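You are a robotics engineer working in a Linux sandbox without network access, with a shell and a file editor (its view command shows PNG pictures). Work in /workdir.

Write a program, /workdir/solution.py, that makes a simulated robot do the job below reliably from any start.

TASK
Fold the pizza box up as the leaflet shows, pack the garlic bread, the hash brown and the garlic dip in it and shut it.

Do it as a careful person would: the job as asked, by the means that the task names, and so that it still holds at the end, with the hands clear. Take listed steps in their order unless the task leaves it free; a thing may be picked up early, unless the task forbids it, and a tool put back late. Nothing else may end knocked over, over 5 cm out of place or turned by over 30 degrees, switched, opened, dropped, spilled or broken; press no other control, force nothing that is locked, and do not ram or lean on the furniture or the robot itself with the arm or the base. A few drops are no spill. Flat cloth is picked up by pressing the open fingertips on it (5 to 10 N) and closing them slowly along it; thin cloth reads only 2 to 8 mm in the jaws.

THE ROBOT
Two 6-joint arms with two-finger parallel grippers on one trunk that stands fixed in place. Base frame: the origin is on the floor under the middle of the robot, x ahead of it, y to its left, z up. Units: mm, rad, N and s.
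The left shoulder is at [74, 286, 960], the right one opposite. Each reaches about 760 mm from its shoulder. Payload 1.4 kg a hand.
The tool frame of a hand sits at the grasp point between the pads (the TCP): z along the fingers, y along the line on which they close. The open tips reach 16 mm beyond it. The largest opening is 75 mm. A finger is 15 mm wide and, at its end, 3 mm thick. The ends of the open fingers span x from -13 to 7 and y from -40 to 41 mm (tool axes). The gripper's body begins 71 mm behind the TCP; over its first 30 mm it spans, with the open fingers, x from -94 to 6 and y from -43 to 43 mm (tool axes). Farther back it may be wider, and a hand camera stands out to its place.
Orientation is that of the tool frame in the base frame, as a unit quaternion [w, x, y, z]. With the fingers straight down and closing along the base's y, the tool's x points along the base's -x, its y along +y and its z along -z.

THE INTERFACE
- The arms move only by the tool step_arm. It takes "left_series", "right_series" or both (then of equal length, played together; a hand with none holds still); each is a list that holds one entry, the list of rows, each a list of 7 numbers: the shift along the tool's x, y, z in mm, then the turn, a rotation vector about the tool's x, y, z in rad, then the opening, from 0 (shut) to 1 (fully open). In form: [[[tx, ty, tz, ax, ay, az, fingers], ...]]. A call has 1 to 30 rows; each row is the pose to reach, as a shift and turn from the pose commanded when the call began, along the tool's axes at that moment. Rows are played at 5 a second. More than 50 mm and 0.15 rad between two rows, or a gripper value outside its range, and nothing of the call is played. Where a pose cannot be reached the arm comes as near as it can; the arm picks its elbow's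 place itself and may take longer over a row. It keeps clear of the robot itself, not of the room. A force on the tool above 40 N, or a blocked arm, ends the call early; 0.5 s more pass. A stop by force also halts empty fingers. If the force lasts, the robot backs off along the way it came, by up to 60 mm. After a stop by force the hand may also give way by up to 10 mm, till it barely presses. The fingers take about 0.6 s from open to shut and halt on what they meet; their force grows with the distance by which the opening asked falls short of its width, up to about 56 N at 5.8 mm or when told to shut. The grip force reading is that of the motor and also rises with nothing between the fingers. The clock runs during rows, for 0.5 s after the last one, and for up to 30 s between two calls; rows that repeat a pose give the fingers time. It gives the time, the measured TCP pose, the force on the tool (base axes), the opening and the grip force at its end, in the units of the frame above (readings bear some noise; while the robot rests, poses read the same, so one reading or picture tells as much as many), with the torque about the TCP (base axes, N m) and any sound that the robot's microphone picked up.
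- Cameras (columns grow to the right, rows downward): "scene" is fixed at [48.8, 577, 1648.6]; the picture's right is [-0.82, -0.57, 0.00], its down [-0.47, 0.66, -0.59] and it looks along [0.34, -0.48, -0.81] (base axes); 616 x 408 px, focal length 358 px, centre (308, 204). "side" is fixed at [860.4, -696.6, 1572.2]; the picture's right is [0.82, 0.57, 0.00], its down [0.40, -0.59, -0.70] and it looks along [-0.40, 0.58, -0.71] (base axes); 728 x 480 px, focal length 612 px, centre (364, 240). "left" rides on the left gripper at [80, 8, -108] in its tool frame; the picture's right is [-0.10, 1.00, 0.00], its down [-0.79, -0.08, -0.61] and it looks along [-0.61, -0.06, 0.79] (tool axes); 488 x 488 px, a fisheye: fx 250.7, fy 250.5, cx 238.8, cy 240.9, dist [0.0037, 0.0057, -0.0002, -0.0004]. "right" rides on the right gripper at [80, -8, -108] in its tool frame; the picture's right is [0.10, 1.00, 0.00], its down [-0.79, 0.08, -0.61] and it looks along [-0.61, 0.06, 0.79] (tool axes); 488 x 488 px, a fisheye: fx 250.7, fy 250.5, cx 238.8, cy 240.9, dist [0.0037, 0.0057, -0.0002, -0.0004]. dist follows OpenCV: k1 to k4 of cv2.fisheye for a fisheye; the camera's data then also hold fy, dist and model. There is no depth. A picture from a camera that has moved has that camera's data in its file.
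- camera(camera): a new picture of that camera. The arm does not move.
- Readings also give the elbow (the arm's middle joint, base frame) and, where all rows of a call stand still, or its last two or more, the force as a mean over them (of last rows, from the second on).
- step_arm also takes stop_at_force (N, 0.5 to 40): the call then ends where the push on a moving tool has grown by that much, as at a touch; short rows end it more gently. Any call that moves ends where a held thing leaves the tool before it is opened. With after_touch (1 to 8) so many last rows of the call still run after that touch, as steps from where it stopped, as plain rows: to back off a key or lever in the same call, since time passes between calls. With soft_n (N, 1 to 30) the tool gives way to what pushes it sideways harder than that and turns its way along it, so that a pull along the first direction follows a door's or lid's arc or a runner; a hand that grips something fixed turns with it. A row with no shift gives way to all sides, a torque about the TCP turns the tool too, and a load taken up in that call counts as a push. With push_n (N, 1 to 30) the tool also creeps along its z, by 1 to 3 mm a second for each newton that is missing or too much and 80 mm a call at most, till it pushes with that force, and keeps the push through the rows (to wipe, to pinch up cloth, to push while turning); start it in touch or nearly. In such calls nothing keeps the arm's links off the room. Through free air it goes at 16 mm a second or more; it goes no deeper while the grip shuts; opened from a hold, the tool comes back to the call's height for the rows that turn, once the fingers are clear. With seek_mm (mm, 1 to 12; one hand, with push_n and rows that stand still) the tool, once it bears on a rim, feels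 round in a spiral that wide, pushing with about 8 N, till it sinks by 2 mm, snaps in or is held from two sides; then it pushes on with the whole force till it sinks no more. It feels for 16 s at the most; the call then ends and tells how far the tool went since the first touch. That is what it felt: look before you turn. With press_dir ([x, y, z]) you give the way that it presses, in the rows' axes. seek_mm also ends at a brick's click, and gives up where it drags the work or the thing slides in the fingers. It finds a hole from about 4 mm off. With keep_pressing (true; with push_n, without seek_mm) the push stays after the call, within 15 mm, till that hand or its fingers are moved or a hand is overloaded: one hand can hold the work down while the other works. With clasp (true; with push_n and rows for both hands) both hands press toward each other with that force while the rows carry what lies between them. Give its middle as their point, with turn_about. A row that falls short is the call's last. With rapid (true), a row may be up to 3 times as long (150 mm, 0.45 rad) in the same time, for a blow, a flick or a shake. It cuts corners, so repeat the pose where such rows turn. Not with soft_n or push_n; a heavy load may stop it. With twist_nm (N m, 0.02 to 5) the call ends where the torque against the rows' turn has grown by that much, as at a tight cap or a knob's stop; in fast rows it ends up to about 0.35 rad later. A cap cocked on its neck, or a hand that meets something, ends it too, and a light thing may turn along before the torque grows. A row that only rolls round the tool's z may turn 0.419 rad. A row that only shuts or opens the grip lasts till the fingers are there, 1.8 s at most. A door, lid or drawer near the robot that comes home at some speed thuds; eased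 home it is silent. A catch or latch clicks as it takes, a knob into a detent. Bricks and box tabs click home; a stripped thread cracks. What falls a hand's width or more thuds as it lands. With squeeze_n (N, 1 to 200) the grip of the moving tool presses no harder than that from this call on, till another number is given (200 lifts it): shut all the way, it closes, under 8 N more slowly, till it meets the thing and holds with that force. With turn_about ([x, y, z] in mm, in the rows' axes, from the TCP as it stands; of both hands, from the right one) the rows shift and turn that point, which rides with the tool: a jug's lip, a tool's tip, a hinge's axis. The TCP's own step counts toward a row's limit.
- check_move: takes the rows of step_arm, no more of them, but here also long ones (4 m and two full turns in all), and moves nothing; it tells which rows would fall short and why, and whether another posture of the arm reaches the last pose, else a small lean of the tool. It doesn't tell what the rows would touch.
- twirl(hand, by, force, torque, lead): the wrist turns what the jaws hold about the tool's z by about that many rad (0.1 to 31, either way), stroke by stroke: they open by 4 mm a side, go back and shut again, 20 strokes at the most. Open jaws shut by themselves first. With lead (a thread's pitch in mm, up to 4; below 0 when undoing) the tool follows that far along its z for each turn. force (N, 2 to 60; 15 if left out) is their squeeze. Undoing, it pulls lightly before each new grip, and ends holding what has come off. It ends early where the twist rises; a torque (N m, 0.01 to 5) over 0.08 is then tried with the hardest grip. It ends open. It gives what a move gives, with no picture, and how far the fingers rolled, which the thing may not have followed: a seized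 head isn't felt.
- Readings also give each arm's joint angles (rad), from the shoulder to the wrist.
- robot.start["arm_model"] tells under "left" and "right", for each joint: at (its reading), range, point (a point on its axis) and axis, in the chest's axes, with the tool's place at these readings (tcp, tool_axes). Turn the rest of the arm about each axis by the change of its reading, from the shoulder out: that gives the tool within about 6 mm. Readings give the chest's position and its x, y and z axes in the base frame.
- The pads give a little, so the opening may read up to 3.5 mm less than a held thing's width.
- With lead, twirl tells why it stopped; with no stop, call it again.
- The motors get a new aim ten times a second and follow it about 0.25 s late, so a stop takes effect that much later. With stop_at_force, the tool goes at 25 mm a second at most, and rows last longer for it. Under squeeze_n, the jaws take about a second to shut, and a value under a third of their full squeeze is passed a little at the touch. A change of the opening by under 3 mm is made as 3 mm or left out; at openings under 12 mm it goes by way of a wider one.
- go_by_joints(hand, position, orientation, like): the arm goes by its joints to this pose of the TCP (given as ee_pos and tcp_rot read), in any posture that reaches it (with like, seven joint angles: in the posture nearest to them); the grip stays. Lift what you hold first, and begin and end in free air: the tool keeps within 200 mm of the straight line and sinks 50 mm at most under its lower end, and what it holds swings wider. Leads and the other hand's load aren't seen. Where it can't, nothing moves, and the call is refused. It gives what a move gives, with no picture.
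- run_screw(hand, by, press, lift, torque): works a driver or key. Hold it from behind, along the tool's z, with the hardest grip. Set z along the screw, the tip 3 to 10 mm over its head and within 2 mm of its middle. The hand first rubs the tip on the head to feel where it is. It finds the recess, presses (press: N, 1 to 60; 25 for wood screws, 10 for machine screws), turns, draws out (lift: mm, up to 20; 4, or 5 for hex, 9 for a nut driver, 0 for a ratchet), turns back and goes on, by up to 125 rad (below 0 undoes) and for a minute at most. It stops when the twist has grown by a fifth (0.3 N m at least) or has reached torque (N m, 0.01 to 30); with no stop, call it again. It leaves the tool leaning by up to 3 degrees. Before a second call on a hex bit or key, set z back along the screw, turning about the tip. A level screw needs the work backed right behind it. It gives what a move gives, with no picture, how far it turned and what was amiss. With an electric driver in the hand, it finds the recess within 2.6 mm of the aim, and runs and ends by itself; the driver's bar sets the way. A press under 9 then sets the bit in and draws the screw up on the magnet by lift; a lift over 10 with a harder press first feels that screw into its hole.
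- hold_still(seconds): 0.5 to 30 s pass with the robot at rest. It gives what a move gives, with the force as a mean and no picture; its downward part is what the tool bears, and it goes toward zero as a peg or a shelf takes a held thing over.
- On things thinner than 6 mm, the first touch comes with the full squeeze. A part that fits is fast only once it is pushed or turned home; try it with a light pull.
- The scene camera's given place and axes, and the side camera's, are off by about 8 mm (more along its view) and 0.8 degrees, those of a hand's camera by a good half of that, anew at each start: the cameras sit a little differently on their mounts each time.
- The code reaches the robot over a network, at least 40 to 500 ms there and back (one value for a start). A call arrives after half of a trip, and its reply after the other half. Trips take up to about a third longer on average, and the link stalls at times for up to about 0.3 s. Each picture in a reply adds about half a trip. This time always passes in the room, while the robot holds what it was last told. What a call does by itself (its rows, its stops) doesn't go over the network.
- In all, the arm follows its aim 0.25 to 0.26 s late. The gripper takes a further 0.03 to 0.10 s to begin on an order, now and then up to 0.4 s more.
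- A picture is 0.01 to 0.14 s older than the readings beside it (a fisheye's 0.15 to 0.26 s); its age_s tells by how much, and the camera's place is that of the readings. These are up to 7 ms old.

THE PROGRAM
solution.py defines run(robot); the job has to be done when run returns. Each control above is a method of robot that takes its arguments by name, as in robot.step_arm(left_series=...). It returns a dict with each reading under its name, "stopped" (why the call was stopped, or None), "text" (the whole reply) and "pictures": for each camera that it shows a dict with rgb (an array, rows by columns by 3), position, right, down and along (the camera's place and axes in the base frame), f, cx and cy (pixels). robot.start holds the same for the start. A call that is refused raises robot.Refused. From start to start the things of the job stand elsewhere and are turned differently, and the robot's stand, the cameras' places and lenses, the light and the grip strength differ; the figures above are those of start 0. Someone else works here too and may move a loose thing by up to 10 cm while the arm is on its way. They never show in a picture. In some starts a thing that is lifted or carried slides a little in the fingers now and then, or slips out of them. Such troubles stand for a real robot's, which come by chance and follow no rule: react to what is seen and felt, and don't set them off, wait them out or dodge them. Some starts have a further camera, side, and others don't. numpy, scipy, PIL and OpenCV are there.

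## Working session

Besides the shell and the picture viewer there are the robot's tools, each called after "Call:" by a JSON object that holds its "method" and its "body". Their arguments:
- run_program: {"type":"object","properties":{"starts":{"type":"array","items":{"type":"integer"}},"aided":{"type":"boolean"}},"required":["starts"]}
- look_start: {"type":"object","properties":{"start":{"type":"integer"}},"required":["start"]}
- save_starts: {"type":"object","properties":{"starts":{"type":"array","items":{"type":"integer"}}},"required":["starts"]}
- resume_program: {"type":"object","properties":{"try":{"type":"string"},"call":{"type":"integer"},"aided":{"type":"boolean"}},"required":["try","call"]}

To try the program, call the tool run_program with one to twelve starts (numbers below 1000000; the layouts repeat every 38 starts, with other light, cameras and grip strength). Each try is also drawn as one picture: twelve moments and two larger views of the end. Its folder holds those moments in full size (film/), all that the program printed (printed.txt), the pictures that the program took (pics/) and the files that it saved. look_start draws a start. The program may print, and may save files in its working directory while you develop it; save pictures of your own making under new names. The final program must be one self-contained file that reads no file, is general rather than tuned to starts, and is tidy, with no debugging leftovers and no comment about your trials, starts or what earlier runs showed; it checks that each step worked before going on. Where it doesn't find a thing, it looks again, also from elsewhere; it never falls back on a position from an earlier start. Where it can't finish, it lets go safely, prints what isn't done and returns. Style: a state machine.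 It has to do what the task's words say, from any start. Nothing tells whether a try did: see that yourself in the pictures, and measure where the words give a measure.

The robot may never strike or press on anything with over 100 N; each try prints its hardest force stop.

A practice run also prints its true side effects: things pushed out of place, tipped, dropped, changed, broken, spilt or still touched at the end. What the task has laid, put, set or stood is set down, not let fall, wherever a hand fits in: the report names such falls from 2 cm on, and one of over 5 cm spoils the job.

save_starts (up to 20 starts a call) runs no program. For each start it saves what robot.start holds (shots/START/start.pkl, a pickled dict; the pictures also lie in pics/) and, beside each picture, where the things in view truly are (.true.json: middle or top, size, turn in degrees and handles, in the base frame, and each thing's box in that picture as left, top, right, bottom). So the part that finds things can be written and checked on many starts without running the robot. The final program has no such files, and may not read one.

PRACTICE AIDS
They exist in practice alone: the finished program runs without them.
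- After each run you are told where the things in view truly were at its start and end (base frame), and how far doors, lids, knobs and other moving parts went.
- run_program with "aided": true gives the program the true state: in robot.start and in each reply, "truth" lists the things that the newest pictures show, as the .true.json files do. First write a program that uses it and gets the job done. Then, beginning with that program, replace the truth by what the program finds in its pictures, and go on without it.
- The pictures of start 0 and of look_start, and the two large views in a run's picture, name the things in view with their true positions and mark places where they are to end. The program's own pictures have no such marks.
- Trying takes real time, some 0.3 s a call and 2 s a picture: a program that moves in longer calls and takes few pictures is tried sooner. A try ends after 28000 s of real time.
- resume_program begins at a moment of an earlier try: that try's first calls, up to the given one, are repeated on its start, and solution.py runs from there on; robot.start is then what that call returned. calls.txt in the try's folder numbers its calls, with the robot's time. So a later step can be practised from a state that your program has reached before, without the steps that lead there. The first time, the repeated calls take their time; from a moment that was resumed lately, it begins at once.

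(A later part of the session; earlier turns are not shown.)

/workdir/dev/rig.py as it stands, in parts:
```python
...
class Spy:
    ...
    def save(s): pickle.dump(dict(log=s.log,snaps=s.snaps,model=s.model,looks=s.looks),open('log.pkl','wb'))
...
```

```bash
cd /workdir && cat dev/mont.py | head -20; P=runs/078_start1067/pics; python3 - <<'E'
from PIL import Image
P='/workdir/runs/078_start1067/pics/'
names=['277_left','280_left','286_left','290_left','296_left','299_left','306_right','307_scene','311_right']
W=Image.new('RGB',(1464,1464))
for i,n in enumerate(names):
    im=Image.open(P+n+'.png').convert('RGB'); im.thumbnail((488,488)); W.paste(im,(488*(i%3),488*(i//3)))
W.save('/workdir/view/m.png')
E
```

```text
import sys,glob
from PIL import Image, ImageDraw
def mont(files,out,cols=3,scale=1.0,gain=1.0,crop=None):
    ims=[Image.open(f).convert('RGB') for f in files]
    if crop: ims=[i.crop(crop) for i in ims]
    if gain!=1: ims=[i.point(lambda v:int(255*(v/255)**(1/gain))) for i in ims]
    ims=[i.resize((int(i.width*scale),int(i.height*scale)),Image.LANCZOS) for i in ims]
    w=max(i.width for i in ims);h=max(i.height for i in ims)
    M=Image.new('RGB',(w*min(cols,len(ims)),h*((len(ims)+cols-1)//cols)))
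    for k,(i,f) in enumerate(zip(ims,files)):
        ImageDraw.Draw(i).text((3,3),f.split('/')[-1],fill='red'); M.paste(i,((k%cols)*w,(k//cols)*h))
    M.save(out)
if __name__=='__main__':
    import argparse
    a=argparse.ArgumentParser(); a.add_argument('files',nargs='+'); a.add_argument('-o',default='view/a.png'); a.add_argument('-c',type=int,default=3); a.add_argument('-s',type=float,default=1); a.add_argument('-g',type=float,default=1); a.add_argument('--crop',type=int,nargs=4)
    a=a.parse_args(); mont(a.files,a.o,a.c,a.s,a.g,a.crop)
```

View /workdir/view/m.png

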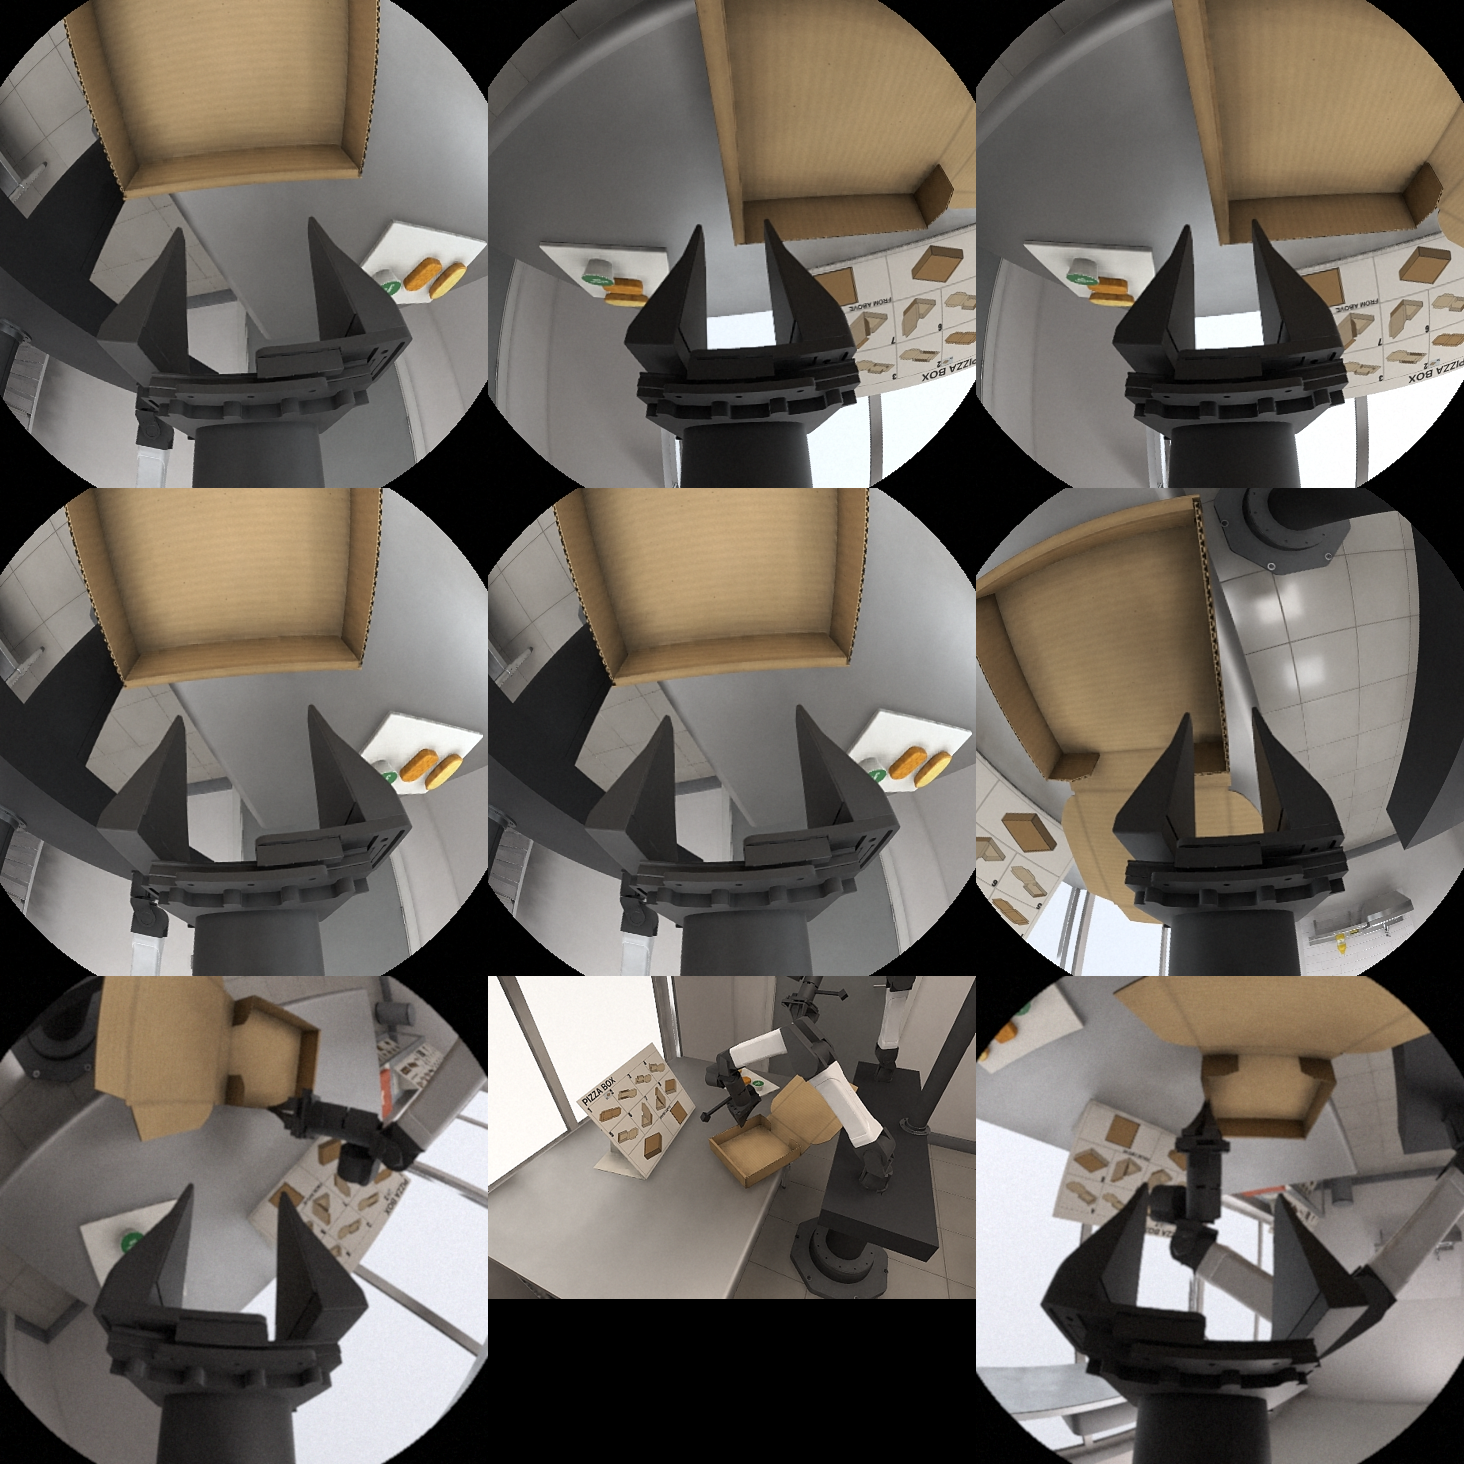

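```bash
cd /workdir && cat src/e_belief.py; cat src/b_box.py
```

```text
# --------------------------------------------------------------------------
# What is known: the box's place and folds, and the errors of arms and cameras
# --------------------------------------------------------------------------

TABLE = 740.0
NO_LOAD = np.zeros(6)


def at(x=0.0, y=0.0, yaw=0.0, tilt=0.0, roll=0.0, rise=0.0):
    """A place of the box, in mm and degrees.  With a tilt, it stands on its front edge."""
    return np.array([x, y, yaw, tilt, roll, rise], float)


def placed(place):
    x, y, yaw, tilt, roll, rise = place
    return pose([x, y, TABLE + rise + (CARD / 2 - FRONT_V) * sind(tilt)], turn(Z, yaw) @ turn(X, tilt) @ turn(Y, roll))


def place_of(box):
    """The inverse of `placed`, with the yaw between -270 and 90."""
    yaw, tilt, roll = Rotation.from_matrix(box[:3, :3]).as_euler('ZXY', degrees=True)
    place = at(*box[:2, 3], (yaw + 270) % 360 - 270, tilt, roll)
    return place + at(rise=box[2, 3] - placed(place)[2, 3])


class Belief:
    """A Kalman filter.  The table's top is the reference; all else is measured against the box on it."""

    ARM = [8, 8, 8, 1, 1, 1.5, 1, 1, 2.5, 2.5, 2.5]        # the foot's shift and tilt, the joints' offsets
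    MOUNT = [5, 5, 5, 0.3, 0.3, 0.3]
    FIXED = [10, 10, 14, 0.8, 0.8, 0.8]
    SPREADS = {'box': [0] * 6, 'left arm': ARM, 'right arm': ARM, 'left': MOUNT, 'right': MOUNT,
               'scene': FIXED, 'side': FIXED}
    NOISE = np.diag(np.square([0.6, 0.6, 0.6, 0.12, 0.12, 0.12]))

    def __init__(self, chains):
        self.chains = chains
        ends = np.cumsum([len(spread) for spread in self.SPREADS.values()])
        self.parts = {name: slice(end - len(spread), end) for (name, spread), end in zip(self.SPREADS.items(), ends)}
        self.state = np.zeros(ends[-1])
        self.covariance = np.diag(np.concatenate(list(self.SPREADS.values())) ** 2)
        self.folds = dict.fromkeys(list(PANELS)[1:], 0.0)
        self.doubts = dict.fromkeys(self.folds, 0.2)

    def part(self, name, state=None):
        return (self.state if state is None else state)[self.parts[name]]

    def reset(self, name, values, covariance):
        part = self.parts[name]
        self.state[part] = values
        self.covariance[part, :] = self.covariance[:, part] = 0
        self.covariance[part, part] = covariance

    def loosen(self, name, spread):
        part = self.parts[name]
        self.covariance[part, part] += np.diag(np.square(spread, dtype=float))

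    def expect_box(self, place, spread=8.0):
        lifted = np.any(place[3:])
        self.reset('box', place, np.diag(np.square([spread, spread, spread / 4, *[2.0 * lifted] * 3])))

    def expect_folds(self, folds, doubt=5.0):
        self.folds = {**self.folds, **folds}
        self.doubts.update(dict.fromkeys(folds, doubt))

    def place(self):
        return self.part('box').copy()

    def box(self, state=None):
        return placed(self.part('box', state))

    def foot(self, hand, state=None):
        errors = self.part(hand + ' arm', state)
        return shifted(np.eye(4), np.r_[errors[:5], 0], self.chains[hand].points[0])

    def joint_errors(self, hand, angles, load, state=None):
        sag = GEAR_GIVE * sum(self.chains[hand].torques(angles, load))
        return np.radians(self.part(hand + ' arm', state)[5:]) + sag

    def truly(self, hand, angles, load=NO_LOAD, state=None):
        """The pose that takes what is read at these joint angles to where it truly is."""
        chain = self.chains[hand]
        bent = chain.forward(angles + self.joint_errors(hand, angles, load, state))
        return self.foot(hand, state) @ bent @ inverse(chain.forward(angles))

    def order(self, hand, tool, push=NO_LOAD):
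        """The pose to command, so that the tool is truly at `tool` while it exerts the load `push`."""
        chain = self.chains[hand]
        angles = chain.solve([inverse(self.foot(hand)) @ tool])[0]
        give = chain.torques(angles, push)[1] / MOTOR_STIFFNESS
        return chain.forward(angles - self.joint_errors(hand, angles, -push) + give)

    def slack(self, hand, tool):
        chain = self.chains[hand]
        return chain.slack(chain.solve([inverse(self.foot(hand)) @ tool])[0] - np.radians(self.part(hand + ' arm')[5:]))

    def camera(self, picture, state=None):
        """Where the camera truly was."""
        eye = remounted(picture.eye, self.part(picture.camera, state))
        if picture.camera in HANDS:
            eye = self.truly(picture.camera, picture.angles, state=state) @ eye
        return eye

    def slopes(self, measure, names):
        now = measure(self.state)
        slopes = np.zeros((len(now), len(self.state)))
        for name in names:
            for k in range(self.parts[name].start, self.parts[name].stop):
                slopes[:, k] = (measure(self.state + 0.01 * np.eye(len(self.state))[k]) - now) / 0.01
        return slopes

    def fit(self, picture, folds):
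        """Fits the box to a picture, beginning at these folds; `accept` then takes the result over."""
        def eye(state=None):
            return inverse(self.box(state)) @ self.camera(picture, state)

        guess = eye()
        slopes = self.slopes(lambda state: shift_between(guess, eye(state), guess[:3, 3]),
                             ['box', picture.camera] + [picture.camera + ' arm'] * (picture.camera in HANDS))
        spread = slopes @ self.covariance @ slopes.T + self.NOISE
        picture.card_warmth = card_warmth(picture, guess, folds)
        fit = Fit(picture, guess, spread, folds, self.doubts)
        gain = self.covariance @ slopes.T @ np.linalg.inv(spread)
        fit.outcome = (self.state + gain @ fit.change[:6],
                       self.covariance - gain @ (spread - fit.covariance[:6, :6]) @ gain.T)
        return fit

    def accept(self, fit):
        self.state, covariance = fit.outcome
        self.covariance = (covariance + covariance.T) / 2
        self.folds = fit.folds
        self.doubts = {name: max(doubt, np.clip(abs(self.folds[name]) / 4, 0.2, 2.0))
                       for name, doubt in fit.doubts.items()}

    def supposing(self, place):
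        """A copy that takes the box to be elsewhere."""
        other = copy.deepcopy(self)
        other.expect_box(place)
        return other


# --------------------------------------------------------------------------
# The box.  Its frame has the origin under the middle of the floor, u across
# the blank, v toward the lid and z up.  "-" and "+" name the sign of u.
# --------------------------------------------------------------------------

CARD = 3.0
SIDE_U, SIDE_EDGE_U, EAR_V = 101.5, 149.7, 103.2
FRONT_V, TOP_V, INNER_V, INNER_EDGE_V = -106.5, -154.5, -161.2, -207.0
BACK_V, LID_V, FLAP_V, FLAP_EDGE_V = 106.9, 154.7, 358.2, 398.5
WING_U, WING_EDGE_U = 97.2, 137.5
WALL = SIDE_EDGE_U - SIDE_U
SIGNS = {'-': -1, '+': 1}


class Panel:
    """One stiff piece of the blank: its parent, the crease to it, and its cut edges."""

    def __init__(self, parent, crease, cuts):
        self.parent = parent
        self.cuts = [np.array(cut, float) for cut in cuts]
        corners = np.vstack(self.cuts + ([crease] if crease else [])).astype(np.float32)
        self.hull = cv2.convexHull(corners)[:, 0].astype(float)
        self.middle = self.hull.mean(0)
        along = np.roll(self.hull, -1, 0) - self.hull
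        self.normals = unit(np.column_stack([along[:, 1], -along[:, 0]]))
        self.offsets = (self.normals * self.hull).sum(1)
        self.crease = None
        if crease:
            self.crease = np.array([[*end, CARD / 2] for end in crease])
            self.axis = unit(self.crease[1] - self.crease[0])
            if np.cross(self.axis, np.r_[self.middle, 0] - self.crease[0])[2] < 0:
                self.axis = -self.axis


def mirrored(points, sign):
    return [(sign * u, v) for u, v in points]


def both(points):
    return [mirrored(points, -1), mirrored(points, 1)]


def across(half, v):
    return [(-half, v), (half, v)]


def blank_panels():
    corners = [(SIDE_U, FRONT_V), (SIDE_U, -EAR_V)], [(SIDE_U, EAR_V), (SIDE_U, BACK_V)]
    tab = [(98.5, INNER_V), (96, INNER_EDGE_V), (74, INNER_EDGE_V), (72.5, -210.2),
           (40.5, -210.2), (39, INNER_EDGE_V), (0, INNER_EDGE_V)]
    panels = {
        'floor': Panel(None, None, both(corners[0]) + both(corners[1])),
        'front': Panel('floor', across(SIDE_U, FRONT_V), both([(103, FRONT_V), (103, TOP_V)])),
        'top': Panel('front', across(98.5, TOP_V), both([(98.5, TOP_V), (98.5, INNER_V)])),
        'inner': Panel('top', across(98.5, INNER_V), both(tab)),
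        'back': Panel('floor', across(SIDE_U, BACK_V), both([(103, BACK_V), (103, LID_V)])),
        'lid': Panel('back', across(WING_U, LID_V),
                     both([(WING_U, LID_V), (WING_U, 161)]) + both([(WING_U, 352), (WING_U, FLAP_V)])),
        'flap': Panel('lid', across(93, FLAP_V), both([(93, FLAP_V), (81.5, FLAP_EDGE_V), (0, FLAP_EDGE_V)])),
    }
    wing = [(WING_U, 161), (108, 165), (118, 173), (127, 185), (WING_EDGE_U, 205),
            (WING_EDGE_U, 337), (WING_U, 352)]
    for end, sign in SIGNS.items():
        panels['side' + end] = Panel('floor', mirrored([(SIDE_U, -EAR_V), (SIDE_U, EAR_V)], sign),
                                     [mirrored([(SIDE_EDGE_U, -EAR_V), (SIDE_EDGE_U, EAR_V)], sign)])
        for name, way, tip in (('front ear', -1, 162.7), ('back ear', 1, 158.3)):
            ear = [(105, way * EAR_V), (105, way * tip), (138.5, way * tip),
                   (148, way * (tip - 17)), (148, way * EAR_V)]
            panels[name + end] = Panel('side' + end, mirrored([ear[0], ear[-1]], sign), [mirrored(ear, sign)])
        panels['wing' + end] = Panel('lid', mirrored([wing[0], wing[-1]], sign), [mirrored(wing, sign)])
    return panels


PANELS = blank_panels()


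def panel_pose(name, folds):
    """The pose that takes a panel's flat place to its folded place."""
    panel = PANELS[name]
    if panel.parent is None:
        return np.eye(4)
    return panel_pose(panel.parent, folds) @ about(panel.crease[0], turn(panel.axis, folds.get(name, 0)))


def panel_poses(folds):
    return {name: panel_pose(name, folds) for name in PANELS}


def first_hits(poses, eye, targets):
    """Where the lines from the eye to the targets meet each panel (0 eye, 1 target, inf never)."""
    hits = np.full((len(PANELS), len(targets)), np.inf)
    for row, (name, panel) in enumerate(PANELS.items()):
        back = inverse(poses[name])
        start = apply(back, eye)
        way = apply(back, targets) - start
        with np.errstate(divide='ignore', invalid='ignore'):
            for face in (0, CARD):
                share = (face - start[2]) / way[:, 2]
                spot = start[:2] + share[:, None] * way[:, :2]
                inside = (share > 0) & (spot @ panel.normals.T <= panel.offsets).all(1)
                hits[row] = np.where(inside, np.minimum(share, hits[row]), hits[row])
    return hits


def line_marks(spacing=7.0):
    """Points along all cut edges and creases: panel, face, place, direction, outward normal.

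    A crease shows on each face, -1 and 1; a cut edge, with face 0, shows where the card's outline is.
    """
    marks = []

    def add(name, a, b, face):
        length = np.linalg.norm(b - a)
        along = (b - a) / length
        normal = np.array([along[1], -along[0]])
        normal *= np.sign(normal @ (a - PANELS[name].middle))
        count = int((length - 3) / spacing + 0.4)
        for k in range(count):
            place = a + along * (1.5 + (length - 3) * (k + 0.5) / count)
            marks.append((list(PANELS).index(name), face, [*place, CARD / 2], [*along, 0], [*normal, 0]))

    for name, panel in PANELS.items():
        for cut in panel.cuts:
            for a, b in zip(cut, cut[1:]):
                add(name, a, b, 0)
        for face in (-1, 1) if panel.parent else ():
            add(name, *panel.crease[:, :2], face)
    return [np.array(column) for column in zip(*marks)]


MARK_PANEL, MARK_FACE, MARK_PLACE, MARK_ALONG, MARK_OUT = line_marks()
```

```bash
cd /workdir && cat dev/rig.py; cat dev/snap.py; cat dev/lg
```

```text
# ---------------- dev rig: only logs; the job does not use the truth ----------------
import pickle,os,time,zlib,base64,traceback
np.set_printoptions(suppress=True,precision=1,linewidth=200)
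TN={'left side':'side-','right side':'side+','left front ear':'front ear-','right front ear':'front ear+','left back ear':'back ear-','right back ear':'back ear+','front wall':'front','wall top':'top','inner wall':'inner','back wall':'back','lid':'lid','lid flap':'flap','left lid wing':'wing-','right lid wing':'wing+'}
SHORT=lambda k:k.replace('front ear','fe').replace('back ear','be').replace('side','s').replace('wing','w')
class Spy:
    def __init__(s,robot):
        s.r=robot; s.start=robot.start; s.Refused=robot.Refused; s.log=[]; s.truth={}; s.note(robot.start); s.n=0; s.job=None; s.snaps={}; s.lines=[]; s.looks=[]; s.t=robot.start.get('t',0); s.state=''; s.depth=0; s.aim={}
    def off(s,hand): return apply(inverse(s.aim[hand])@s.job.hands.tool(hand),TIP)-TIP
    def say(s,*a): s.lines.append(' '.join(map(str,a))); open('log.txt','a').write(s.lines[-1]+'\n')
    def snap(s,state):
        h=s.job.hands; d={k:v for k,v in vars(h).items() if k not in('robot','belief','chains','reply','room')}
        s.snaps[s.n]=pickle.dumps(dict(hands=d,belief={k:v for k,v in vars(h.belief).items() if k!='chains'},room={k:getattr(h.room,k) for k in('edge','leaflet','board','foods','packed')},reply={k:v for k,v in h.reply.items() if k not in('pictures','truth')},truth=s.truth,model=s.model,state=state,attempts=dict(s.job.attempts)))
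    def note(s,r):
        s.fresh=set()
        for t in r.get('truth') or []: s.truth[t['name']]=t; s.fresh.add(t['name'])
    def __getattr__(s,name):
        def call(**kw):
            r=getattr(s.r,name)(**kw); s.note(r); s.n+=1; s.t=r.get('t',s.t)
            e=dict(n=s.n,name=name,kw=kw,reply={k:v for k,v in r.items() if k not in('pictures','truth')},true=dict(s.truth),state=s.state)
            for l in r['text'].split('\n'):
                if any(w in l for w in('click','thud','crack','heard','leant')): s.say('   SOUND @%d'%s.n,l[:100])
            if name=='step_arm':
                h='left' if 'left_series' in kw else 'right'; F=np.array(r[h+'_force'])
                if VERBOSE or np.linalg.norm(F)>30: s.say('     @%d %s %d rows w%.1f F'%(s.n,h,len(kw[h+'_series'][0]),r[h+'_gripper_width']),F,s.show())
            s.log.append(e); return r
        return call
    def folds(s): return {v:s.truth['pizza box '+k]['now'] for k,v in TN.items() if 'pizza box '+k in s.truth}
    def place(s): t=s.truth.get('pizza box'); return np.array([*t['centre'][:2],(t['yaw']+270)%360-270,t['tilt']]) if t else np.zeros(4)
    def show(s,names=None): return ' '.join(f'{SHORT(k)}={v:.0f}' for k,v in s.folds().items() if (k in names if names is not None else abs(v)>=2))+' box %.0f %.0f %.0f %.0f'%tuple(s.place())
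    def save(s): pickle.dump(dict(log=s.log,snaps=s.snaps,model=s.model,looks=s.looks),open('log.pkl','wb'))
VERBOSE=False; STOP_AT=None
def instrument(spy):
    def wrap(cls,name):
        def deco(f): old=getattr(cls,name); setattr(cls,name,lambda self,*a,**k:f(old,self,*a,**k))
        return deco
    @wrap(Hands,'recognise')
    def _(old,h,picture,guesses=()):
        b=h.belief; fits=[]; fit0=Belief.fit; prior=dict(state=b.state.copy(),cov=b.covariance.astype(np.float32),folds=dict(b.folds),doubts=dict(b.doubts))
        Belief.fit=lambda *a:(fits.append(fit0(*a)),fits[-1])[1]
        try: ok=old(h,picture,guesses)
        finally: Belief.fit=fit0
        f=max(fits,key=lambda f:f.score); T=spy.folds(); e=b.place()[:3]-spy.place()[:3]
        spy.looks.append(dict(n=spy.n,camera=picture.camera,angles=picture.angles,usable=np.packbits(picture.usable),guesses=list(guesses),ok=ok,share=f.share,count=f.count,true=T,place=spy.place(),held=h.grip is not None,after=dict(b.folds),err=e,**prior))
        off=' '.join('%s %.0f/%.0f'%(SHORT(k),b.folds[k],T[k]) for k in T if abs(b.folds[k]-T[k])>5)
        spy.say('   look @%d %s %s %.2f %d%s'%(spy.n,picture.camera,'ok' if ok else 'NO',f.share,f.count,' wide' if len(fits)>1+len(guesses) else ''),*((e,off) if T else ())); return ok
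    @wrap(Step,'choose')
    def _(old,step,moving=None):
        spy.depth+=1; t=time.time()
        try: c=old(step,moving)
        finally: spy.depth-=1
        if not spy.depth:
            m=c and step.hands.margin(step.moments(step.belief.place() if c[1] is None else c[1],**c[0]),-99,step.obstacles())
            spy.say('   plan',type(step).__name__,*((*c[0].values(),'' if c[1] is None else 'at %s'%c[1][:4],'m%.0f'%m) if c else ('NONE',)),'%.0fs'%(time.time()-t) if time.time()-t>3 else '')
        return c
    @wrap(Body,'trace')
    def _(old,b,hand,stops,**k): spy.aim[hand]=stops[-1].tool; return old(b,hand,stops,**k)
    @wrap(Body,'expect_width')
    def _(old,b,hand,low,high,what): spy.say('   width %s %.1f'%(what,b.width(hand)),b.load(hand)[:3],'off',spy.off(hand),spy.show()); return old(b,hand,low,high,what)
    for cls in (Step,Survey):
        @wrap(cls,'recover')
        def _(old,step): spy.say('   FAIL',sys.exc_info()[1],'|',spy.show()); return old(step)
    @wrap(Job,'advance')
    def _(old,job,state):
        if job.steps[state].done():
            if state=='survey':
                r=job.hands.room; spy.say('   room',r.edge,None if r.leaflet is None else place_of(r.leaflet)[:3],place_of(r.board)[:3],*[(r.foods[k][:2,3]-spy.truth[k]['centre'][:2]) for k in r.foods if k in spy.truth])
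            return old(job,state)
        spy.snap(state); spy.state=state
        if state==STOP_AT: raise Failed('dev stop')
        spy.say(f'== {state} #{job.attempts[state]+1:.0f} @{spy.n} t={spy.t:.0f}'); after=old(job,state); spy.say('   ->',spy.show()); spy.save(); return after
import sys
def run(robot):
    spy=Spy(robot); instrument(spy)
    if 'RESUME' in globals():
        d=pickle.loads(zlib.decompress(base64.b64decode(RESUME[1]))); spy.n=RESUME[0]; spy.truth={**d['truth'],**spy.truth}; spy.model=d['model']
        def init(h,robot):
            vars(h).update(d['hands']); h.robot=robot; h.reply=d['reply']; h.chains={k:Chain(spy.model[k],np.array([0,0,960.])) for k in HANDS}
            h.belief=Belief(h.chains); vars(h.belief).update(d['belief']); h.room=Room(); vars(h.room).update(d['room']); h.room.update()
        Hands.__init__=init; job=Job(spy); job.attempts.update({k:v for k,v in d['attempts'].items() if k!=d['state']}); job.steps['survey'].finished=True
        first=job.advance; job.states=job.states[job.states.index(d['state']):]
    else: spy.model=robot.start['arm_model']; job=Job(spy)
    spy.job=job
    try:
        job.run(); job.hands.picture('scene'); spy.say('END t=%.0f'%spy.t,spy.show(),*[apply(inverse(placed(at(*spy.place()[:3]))),spy.truth[k]['centre']) for k in FOODS if k in spy.truth])
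    except Exception: spy.say('CRASH',traceback.format_exc()); print('CRASH')
    finally: spy.save()
exec(open('/workdir/dev/lib.py').read())
def load_job(run,n):
    D=pickle.load(open(glob.glob(f'/workdir/runs/{run[:3]}_start{run[4:]}')[0]+'/log.pkl','rb')); d=pickle.loads(D['snaps'][n])
    def init(h,robot):
        vars(h).update(d['hands']); h.robot=robot; h.reply=d['reply']; h.chains={k:Chain(d['model'][k],np.array([0,0,960.])) for k in HANDS}
        h.belief=Belief(h.chains); vars(h.belief).update(d['belief']); h.room=Room(); vars(h.room).update(d['room']); h.room.update()
    Hands.__init__=init; job=Job(None); return job,job.steps[d['state']],D
def why(step,place,option):
    M=step.moments(place,**option); h=step.hands
    return [(m.hand[0],round(100*h.belief.slack(m.hand,m.tool)),round(clearance(h.chains[m.hand],m.tool,m.width,np.vstack([step.obstacles(),box_cloud(m.box,m.folds,m.touching)]))),round(min(99,h.room.box_margin(m.box,m.folds,m.held))),*([round(m.bears[0]-h.room.edge-6)] if m.bears is not None else [])) for m in M]
#!/usr/bin/env python3
# dev/lg run_start [from [to]] : log without plain looks;  run_start like 062_3
import sys,re
r,s=sys.argv[1].split('_'); a=sys.argv[2] if len(sys.argv)>2 else 'survey'; b=sys.argv[3] if len(sys.argv)>3 else 'zzz'
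import glob
f=(glob.glob(f'/workdir/runs/{r}_start{s}/log.txt') or glob.glob(f'/workdir/runs/{r}_start{s}_*/log.txt') or glob.glob(f'/workdir/runs/{r}*/log.txt'))[0]
on=a=='-';last=''
for l in open(f):
    if l.startswith('== '+a): on=True
    if l.startswith('== '+b) and on: break
    if not on: continue
    m=re.match(r'   look @\d+ \w+ ok [\d.]+ \d+ \[.*\] ?(.*)$',l)
    if m and (not m.group(1).strip() or m.group(1)==last): continue
    if m: last=m.group(1)
    if 'plan Drag' in l and 'NONE' not in l: continue
    l=l.replace('(the readings are from after the stop); the commanded pose is now the measured one','').replace('the force on the tool passed its limit','force')
    print(l.rstrip()[:200])
```

```bash
cd /workdir && sed -n 1,150p src/c_vision.py; cat dev/lib.py; ls dev
```

```text
# --------------------------------------------------------------------------
# Pictures
# --------------------------------------------------------------------------

class Picture:
    """A picture with its lens; `eye` is the camera's pose (x right, y down, z along)."""

    def __init__(self, data, camera=None, angles=None):
        self.camera, self.angles = camera, angles
        self.rgb = np.asarray(data['rgb'], np.float32)
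        axes = np.column_stack([data['right'], data['down'], data['along']])
        self.eye = pose(data['position'], Rotation.from_matrix(axes).as_matrix())
        self.focal = np.array([data['f'], data.get('fy', data['f'])])
        self.centre = np.array([data['cx'], data['cy']])
        self.dist = data['dist'] if data.get('model') == 'fisheye' else None
        smooth = gaussian_filter(self.rgb, (0.6, 0.6, 0))
        red, blue = smooth[..., 0], smooth[..., 2]
        self.warmth = (red - blue) / (red + blue + 25)
        self.grey = smooth.mean(2) + 12
        self.light = np.log(self.grey)
        self.usable = np.zeros(self.light.shape, np.uint8)
        self.usable[4:-4, 4:-4] = 1
        if self.dist is not None:
            rows, columns = np.indices(self.usable.shape)
            self.usable[np.hypot(columns - self.centre[0], rows - self.centre[1]) > 1.06 * self.focal[0]] = 0

    def project(self, points):
        """Pixels of points given in the camera's frame."""
        side, depth = points[..., :2], points[..., 2:]
        if self.dist is None:
            return self.centre + self.focal * side / np.maximum(depth, 1e-3)
        radius = np.linalg.norm(side, axis=-1, keepdims=True) + 1e-9
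        angle = np.minimum(np.arctan2(radius, depth), 1.7)
        bent = angle * (1 + sum(k * angle ** (2 * i + 2) for i, k in enumerate(self.dist)))
        return self.centre + self.focal * side * bent / radius

    def rays(self, pixels):
        """Unit directions, in the camera's frame, of pixels."""
        side = (np.asarray(pixels, float) - self.centre) / self.focal
        bent = np.linalg.norm(side, axis=-1, keepdims=True) + 1e-9
        if self.dist is None:
            angle = np.arctan(bent)
        else:
            angle = bent
            for _ in range(5):
                angle = bent / (1 + sum(k * angle ** (2 * i + 2) for i, k in enumerate(self.dist)))
        return np.concatenate([side / bent * np.sin(angle), np.cos(angle)], -1)

    @staticmethod
    def read(layer, pixels, order=1):
        return map_coordinates(layer, [pixels[..., 1], pixels[..., 0]], order=order, mode='nearest')

    def sees(self, pixels):
        return self.read(self.usable, pixels, 0) > 0

    def hide(self, hulls):
        """Marks convex bodies, given in the camera's frame, as covering the picture."""
        cover = np.zeros_like(self.usable)
        for hull in hulls:
            share = np.linspace(0, 1, 5)[:, None, None, None]
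            lines = self.project(hull[:, None] * share + hull[None] * (1 - share)).reshape(-1, 2)
            cv2.fillConvexPoly(cover, cv2.convexHull(np.clip(lines, -2000, 2000).astype(np.int32)), 1)
        self.usable[cv2.dilate(cover, np.ones((11, 11), np.uint8)) > 0] = 0


OUTLINE, OVERLAP, SCORE = 0, 1, 2
LINE_WEIGHTS = np.array([1.0, 0.5, 0.4])


def mark_places(folds, chosen, faces):
    """Where the marks lie on these faces of the folded box, and their panels' axes.  Creases are mitred."""
    panels = MARK_PANEL[chosen]
    frames = np.array(list(panel_poses(folds).values()))[panels]
    mitres = np.tan(np.radians([min(folds.get(name, 0), 130) for name in PANELS]) / 2)[panels] * MARK_FACE[chosen]
    places = MARK_PLACE[chosen] + CARD / 2 * (faces[:, None] * Z - mitres[:, None] * MARK_OUT[chosen])
    return np.einsum('nij,nj->ni', frames[:, :3, :3], places) + frames[:, :3, 3], frames[:, :3, :3]


class Lines:
    """The box's lines as a picture should show them, from the camera pose `eye` in the box's frame.

    An OUTLINE has card on its inner side only, an OVERLAP on both, a SCORE is an unfolded crease.
    """

    def __init__(self, picture, eye, folds):
        poses, every, source = panel_poses(folds), np.arange(len(MARK_PANEL)), eye[:3, 3]
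        middle, axes = mark_places(folds, every, 0 * every)
        along, out = (np.einsum('nij,nj->ni', axes, way) for way in (MARK_ALONG, MARK_OUT))
        sight, up, cut = unit(middle - source), axes[:, :, 2], MARK_FACE == 0
        aside = unit(np.cross(along, sight))
        aside *= np.sign((aside * out).sum(1))[:, None]
        faces = np.where(cut, np.sign((up * aside).sum(1)), MARK_FACE)
        places = mark_places(folds, every, faces)[0]
        hits = first_hits(poses, source, places + 0.4 * np.where(cut[:, None], aside, unit(places - middle)))
        hits[MARK_PANEL[cut], every[cut]] = np.inf
        inner, outer, far = (np.isfinite(first_hits(poses, source, places + k * aside).min(0)) for k in (-2, 2, 5))
        aside[outer & ~inner] *= -1
        flat = ~cut & (np.array([abs(folds.get(name, 0)) for name in PANELS])[MARK_PANEL] < 20)
        kinds = np.where(inner != outer, OUTLINE, np.where(flat, SCORE, OVERLAP))
        into = inverse(eye)
        pixels = picture.project(apply(into, places))
        tangents = picture.project(apply(into, places + along)) - pixels
        normals = unit(tangents)[:, ::-1] * [1, -1]
        normals *= np.sign((normals * (picture.project(apply(into, places + aside)) - pixels)).sum(1))[:, None]
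        keep = ((hits.min(0) > 1) & picture.sees(pixels) & (np.linalg.norm(tangents, axis=1) > 0.15) & (outer == far)
                & (inner | outer | cut) & ((kinds != SCORE) | (np.abs((up * sight).sum(1)) > 0.25)))
        self.chosen, self.faces, self.kinds = every[keep], faces[keep], kinds[keep]
        self.pixels, self.normals = pixels[keep], normals[keep]

    def evidence(self, picture, reach):
        """How much each line shows (0 to 1) when moved along its normal, and those shifts in pixels."""
        shifts = np.arange(-reach - 3, reach + 3.01, 0.5)
        tangents = self.normals[:, ::-1] * [1, -1]
        grid = (self.pixels[:, None, None] + shifts[None, :, None, None] * self.normals[:, None, None]
                + np.array([-2., 0, 2])[None, None, :, None] * tangents[:, None, None])
        warmth, grey = (picture.read(layer, grid).mean(2) for layer in (picture.warmth, picture.grey))
        level = uniform_filter1d(grey, 21, axis=1)[:, 6:-6]
        step = np.abs(grey[:, 4:-8] - grey[:, 8:-4]) / level / 0.10
        tint = np.maximum(warmth[:, 4:-8] - warmth[:, 8:-4], 0) / 0.07
        outline = np.hypot(tint, 0.5 * step) * np.interp(warmth[:, :-12] - warmth[:, 12:], [0, 0.08], [0.15, 1])
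        score = (np.minimum(grey[:, :-12], grey[:, 12:]) - grey[:, 6:-6]) / level / 0.04
        by_card, beyond = (side > picture.card_warmth - 0.1 for side in (warmth[:, :-12], warmth[:, 12:]))
        kinds = self.kinds[:, None]
        value = by_card * np.where(kinds == OUTLINE, outline, np.where(kinds == OVERLAP, step, score) * beyond)
        value = np.maximum(value, 0) * picture.sees(grid[:, 6:-6, 1])
        return value / (1 + value), shifts[6:-6]

    def match(self, picture, reach):
        """How far along its normal each line is found, and its weight (0 if it is not)."""
        value, shifts = self.evidence(picture, reach)
        best = (value * (1 - 0.35 * (shifts / reach) ** 2)).argmax(1).clip(1, len(shifts) - 2)
        rows = np.arange(len(best))
        sharp = value / (1 - value)
        before, peak, after = (sharp[rows, best + k] for k in (-1, 0, 1))
        fine = 0.25 * (after - before) / np.maximum(2 * peak - before - after, 1e-6)
        found = (peak > 0.45) & (peak >= np.maximum(before, after))
        return shifts[best] + fine.clip(-0.5, 0.5), found * LINE_WEIGHTS[self.kinds]


def card_warmth(picture, eye, folds):
    """The card's colour in this picture, from where the box should lie."""
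    poses = panel_poses(folds)
    spots = np.vstack([apply(poses[name], np.c_[0.8 * panel.hull + 0.2 * panel.middle, np.zeros(len(panel.hull))])
                       for name, panel in PANELS.items()] +
                      [[(u, v, CARD) for u in range(-80, 81, 20) for v in range(-80, 81, 20)]])
    pixels = picture.project(apply(inverse(eye), spots))
    pixels = pixels[picture.sees(pixels)]
    return np.percentile(picture.read(picture.warmth, pixels), 70) if len(pixels) else 0.2
import glob,json,pickle,sys,time
for f in sorted(glob.glob('/workdir/src/*.py')): exec(compile(open(f).read(),f,'exec'))
np.set_printoptions(suppress=True,precision=1,linewidth=200)
def load(f):
    d=json.load(open(f[:-3]+'json')); d['rgb']=cv2.imread(f)[...,::-1]; return Picture(d)
def overlay(pic,eye,folds,s=2,gain=1.0,extra=None):
    I=cv2.resize((255*(pic.rgb[...,::-1]/255)**(1/gain)).astype(np.uint8),None,fx=s,fy=s,interpolation=cv2.INTER_CUBIC)
    L=Lines(pic,eye,folds)
    for p,k in zip(L.pixels,L.kinds): cv2.circle(I,tuple(int(v) for v in ((p+.5)*s-.5)*8),8,[(0,0,255),(0,255,0),(255,0,0)][k],-1,cv2.LINE_AA,3)
    for c in cv2.findContours(cv2.resize(pic.usable,None,fx=s,fy=s),cv2.RETR_LIST,cv2.CHAIN_APPROX_NONE)[0]: cv2.polylines(I,[c],True,(0,255,255),1)
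    return I
def grid(ims,cols):
    w=max(i.shape[1] for i in ims);h=max(i.shape[0] for i in ims); M=np.zeros((h*((len(ims)+cols-1)//cols),w*cols,3),np.uint8)
    for k,i in enumerate(ims): M[(k//cols)*h:(k//cols)*h+i.shape[0],(k%cols)*w:(k%cols)*w+i.shape[1]]=i
    return M
def topview(pic,eye,u0,v0,w,h,s,z=3):
    u,v=np.meshgrid(np.arange(int(w*s))/s+u0,np.arange(int(h*s))/s+v0)
    q=pic.project(apply(inverse(eye),np.stack([u,v,0*u+z],-1))).astype(np.float32)
    return cv2.remap(pic.rgb[...,::-1].copy(),q[...,0],q[...,1],cv2.INTER_CUBIC),pic.sees(q)
exec(open('/workdir/dev/rig.py').read())
def true_box(truth):
    """box pose averaged over the flat panels' centres"""
    t={x['name']:x for x in truth}; b=t['pizza box']
    return pose([*b['centre'][:2],740],turn(Z,b['yaw']))
armdata.pkl
base.py
calls.py
camutil.py
cases.py
cmd.py
detour.py
drags.py
dry.py
ears.py
farfood.py
fing.py
fitarm.py
fitarm2.py
fitarm3.py
fitarm4.py
food.py
fric.py
last
layouts.pkl
leaf.py
lg
lib.py
lidreach.py
meet.py
mk
mont.py
motor.py
raw.py
reach.py
replay.py
rig.py
rolls.py
room.pkl
shutchk.py
snap.py
spy.py
stiff.py
sub.py
survey.py
survey2.py
survey3.py
sync.py
t_edge.py
t_edge2.py
t_fit.py
t_food.py
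t_food2.py
t_over.py
t_survey.py
t_wrong.py
t_zoom.py
tip.py
up.py
x1.py
```

```bash
cd /workdir && for r in 073 074 076; do for d in runs/${r}_start*; do awk '/^== raise the back wall/{f=1} f&&/^   ->/{print; exit}' $d/log.txt | grep -o 'be-=[0-9-]*\|be+=[0-9-]*\|back=[0-9-]*\|lid=[0-9-]*' | tr '\n' ' '; echo -n '| '; done; echo; done; cat runs/078_start1067/pics/306_right.json | head -c 700
```

```text
be-=83 be+=83 back=29 lid=8 | be-=82 be+=82 back=26 lid=13 | be-=83 be+=83 back=30 lid=6 | be-=83 be+=83 back=29 lid=8 | be-=82 be+=82 back=24 lid=12 | be-=83 be+=83 back=28 lid=8 | be-=83 be+=83 back=28 lid=8 | be-=83 be+=83 back=28 lid=8 | be-=83 be+=83 back=28 lid=8 | be-=83 be+=83 back=29 lid=7 | be-=83 be+=83 back=28 lid=9 | be-=83 be+=83 back=29 lid=8 | 
| be-=83 be+=83 back=29 lid=9 | be-=83 be+=83 back=28 lid=8 | be-=83 be+=83 back=30 lid=6 | be-=82 be+=82 back=26 lid=10 | be-=83 be+=83 back=28 lid=9 | be-=83 be+=83 back=28 lid=8 | be-=83 be+=83 back=28 lid=10 | be-=83 be+=82 back=28 lid=10 | be-=82 be+=82 back=27 lid=11 | be-=83 be+=83 back=30 lid=8 | be-=83 be+=83 back=28 lid=8 | 
be-=83 be+=83 back=30 lid=8 | be-=83 be+=83 back=28 lid=8 | be-=83 be+=82 back=27 lid=9 | be-=83 be+=82 back=28 lid=10 | be-=83 be+=83 back=28 lid=8 | be-=83 be+=83 back=28 lid=8 | be-=83 be+=83 back=29 lid=7 | be-=83 be+=83 back=28 lid=9 | be-=81 be+=81 back=24 lid=12 | be-=83 be+=83 back=29 lid=8 | be-=83 be+=83 back=29 lid=8 | be-=83 be+=83 back=29 lid=8 | 
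{"position": [269.5, -128.4, 1172.6], "right": [0.2885, 0.7258, 0.6245], "down": [0.6258, -0.6366, 0.4508], "along": [0.7247, 0.2607, -0.6378], "f": 250.7, "cx": 238.8, "cy": 240.9, "fy": 250.5, "dist": [0.0037, 0.0057, -0.0002, -0.0004], "model": "fisheye", "age_s": 0.234}
```

```bash
cd /workdir && python3 - <<'E'
import glob
from PIL import Image
W=Image.new('RGB',(1464,976))
for i,s in enumerate((1089,1034,1001)):
    fs=sorted(glob.glob(f'runs/078_start{s}/pics/*.png'))
    print(fs[-2:])
    im=Image.open(fs[-1]).convert('RGB'); W.paste(im,(488*i,0))
    im=Image.open(sorted(glob.glob(f'runs/078_start{s}/film/*.png'))[-1]).convert('RGB'); print(im.size)
    w,h=im.size; im=im.crop((int(w*.33),int(h*.3),int(w*.33)+200,int(h*.3)+200)).resize((488,488),Image.LANCZOS); W.paste(im,(488*i,488))
W.save('view/m.png')
E
```

```text
['runs/078_start1089/pics/350_right.png', 'runs/078_start1089/pics/361_right.png']
(640, 400)
['runs/078_start1034/pics/391_right.png', 'runs/078_start1034/pics/403_right.png']
(640, 400)
['runs/078_start1001/pics/356_right.png', 'runs/078_start1001/pics/368_right.png']
(640, 400)
```

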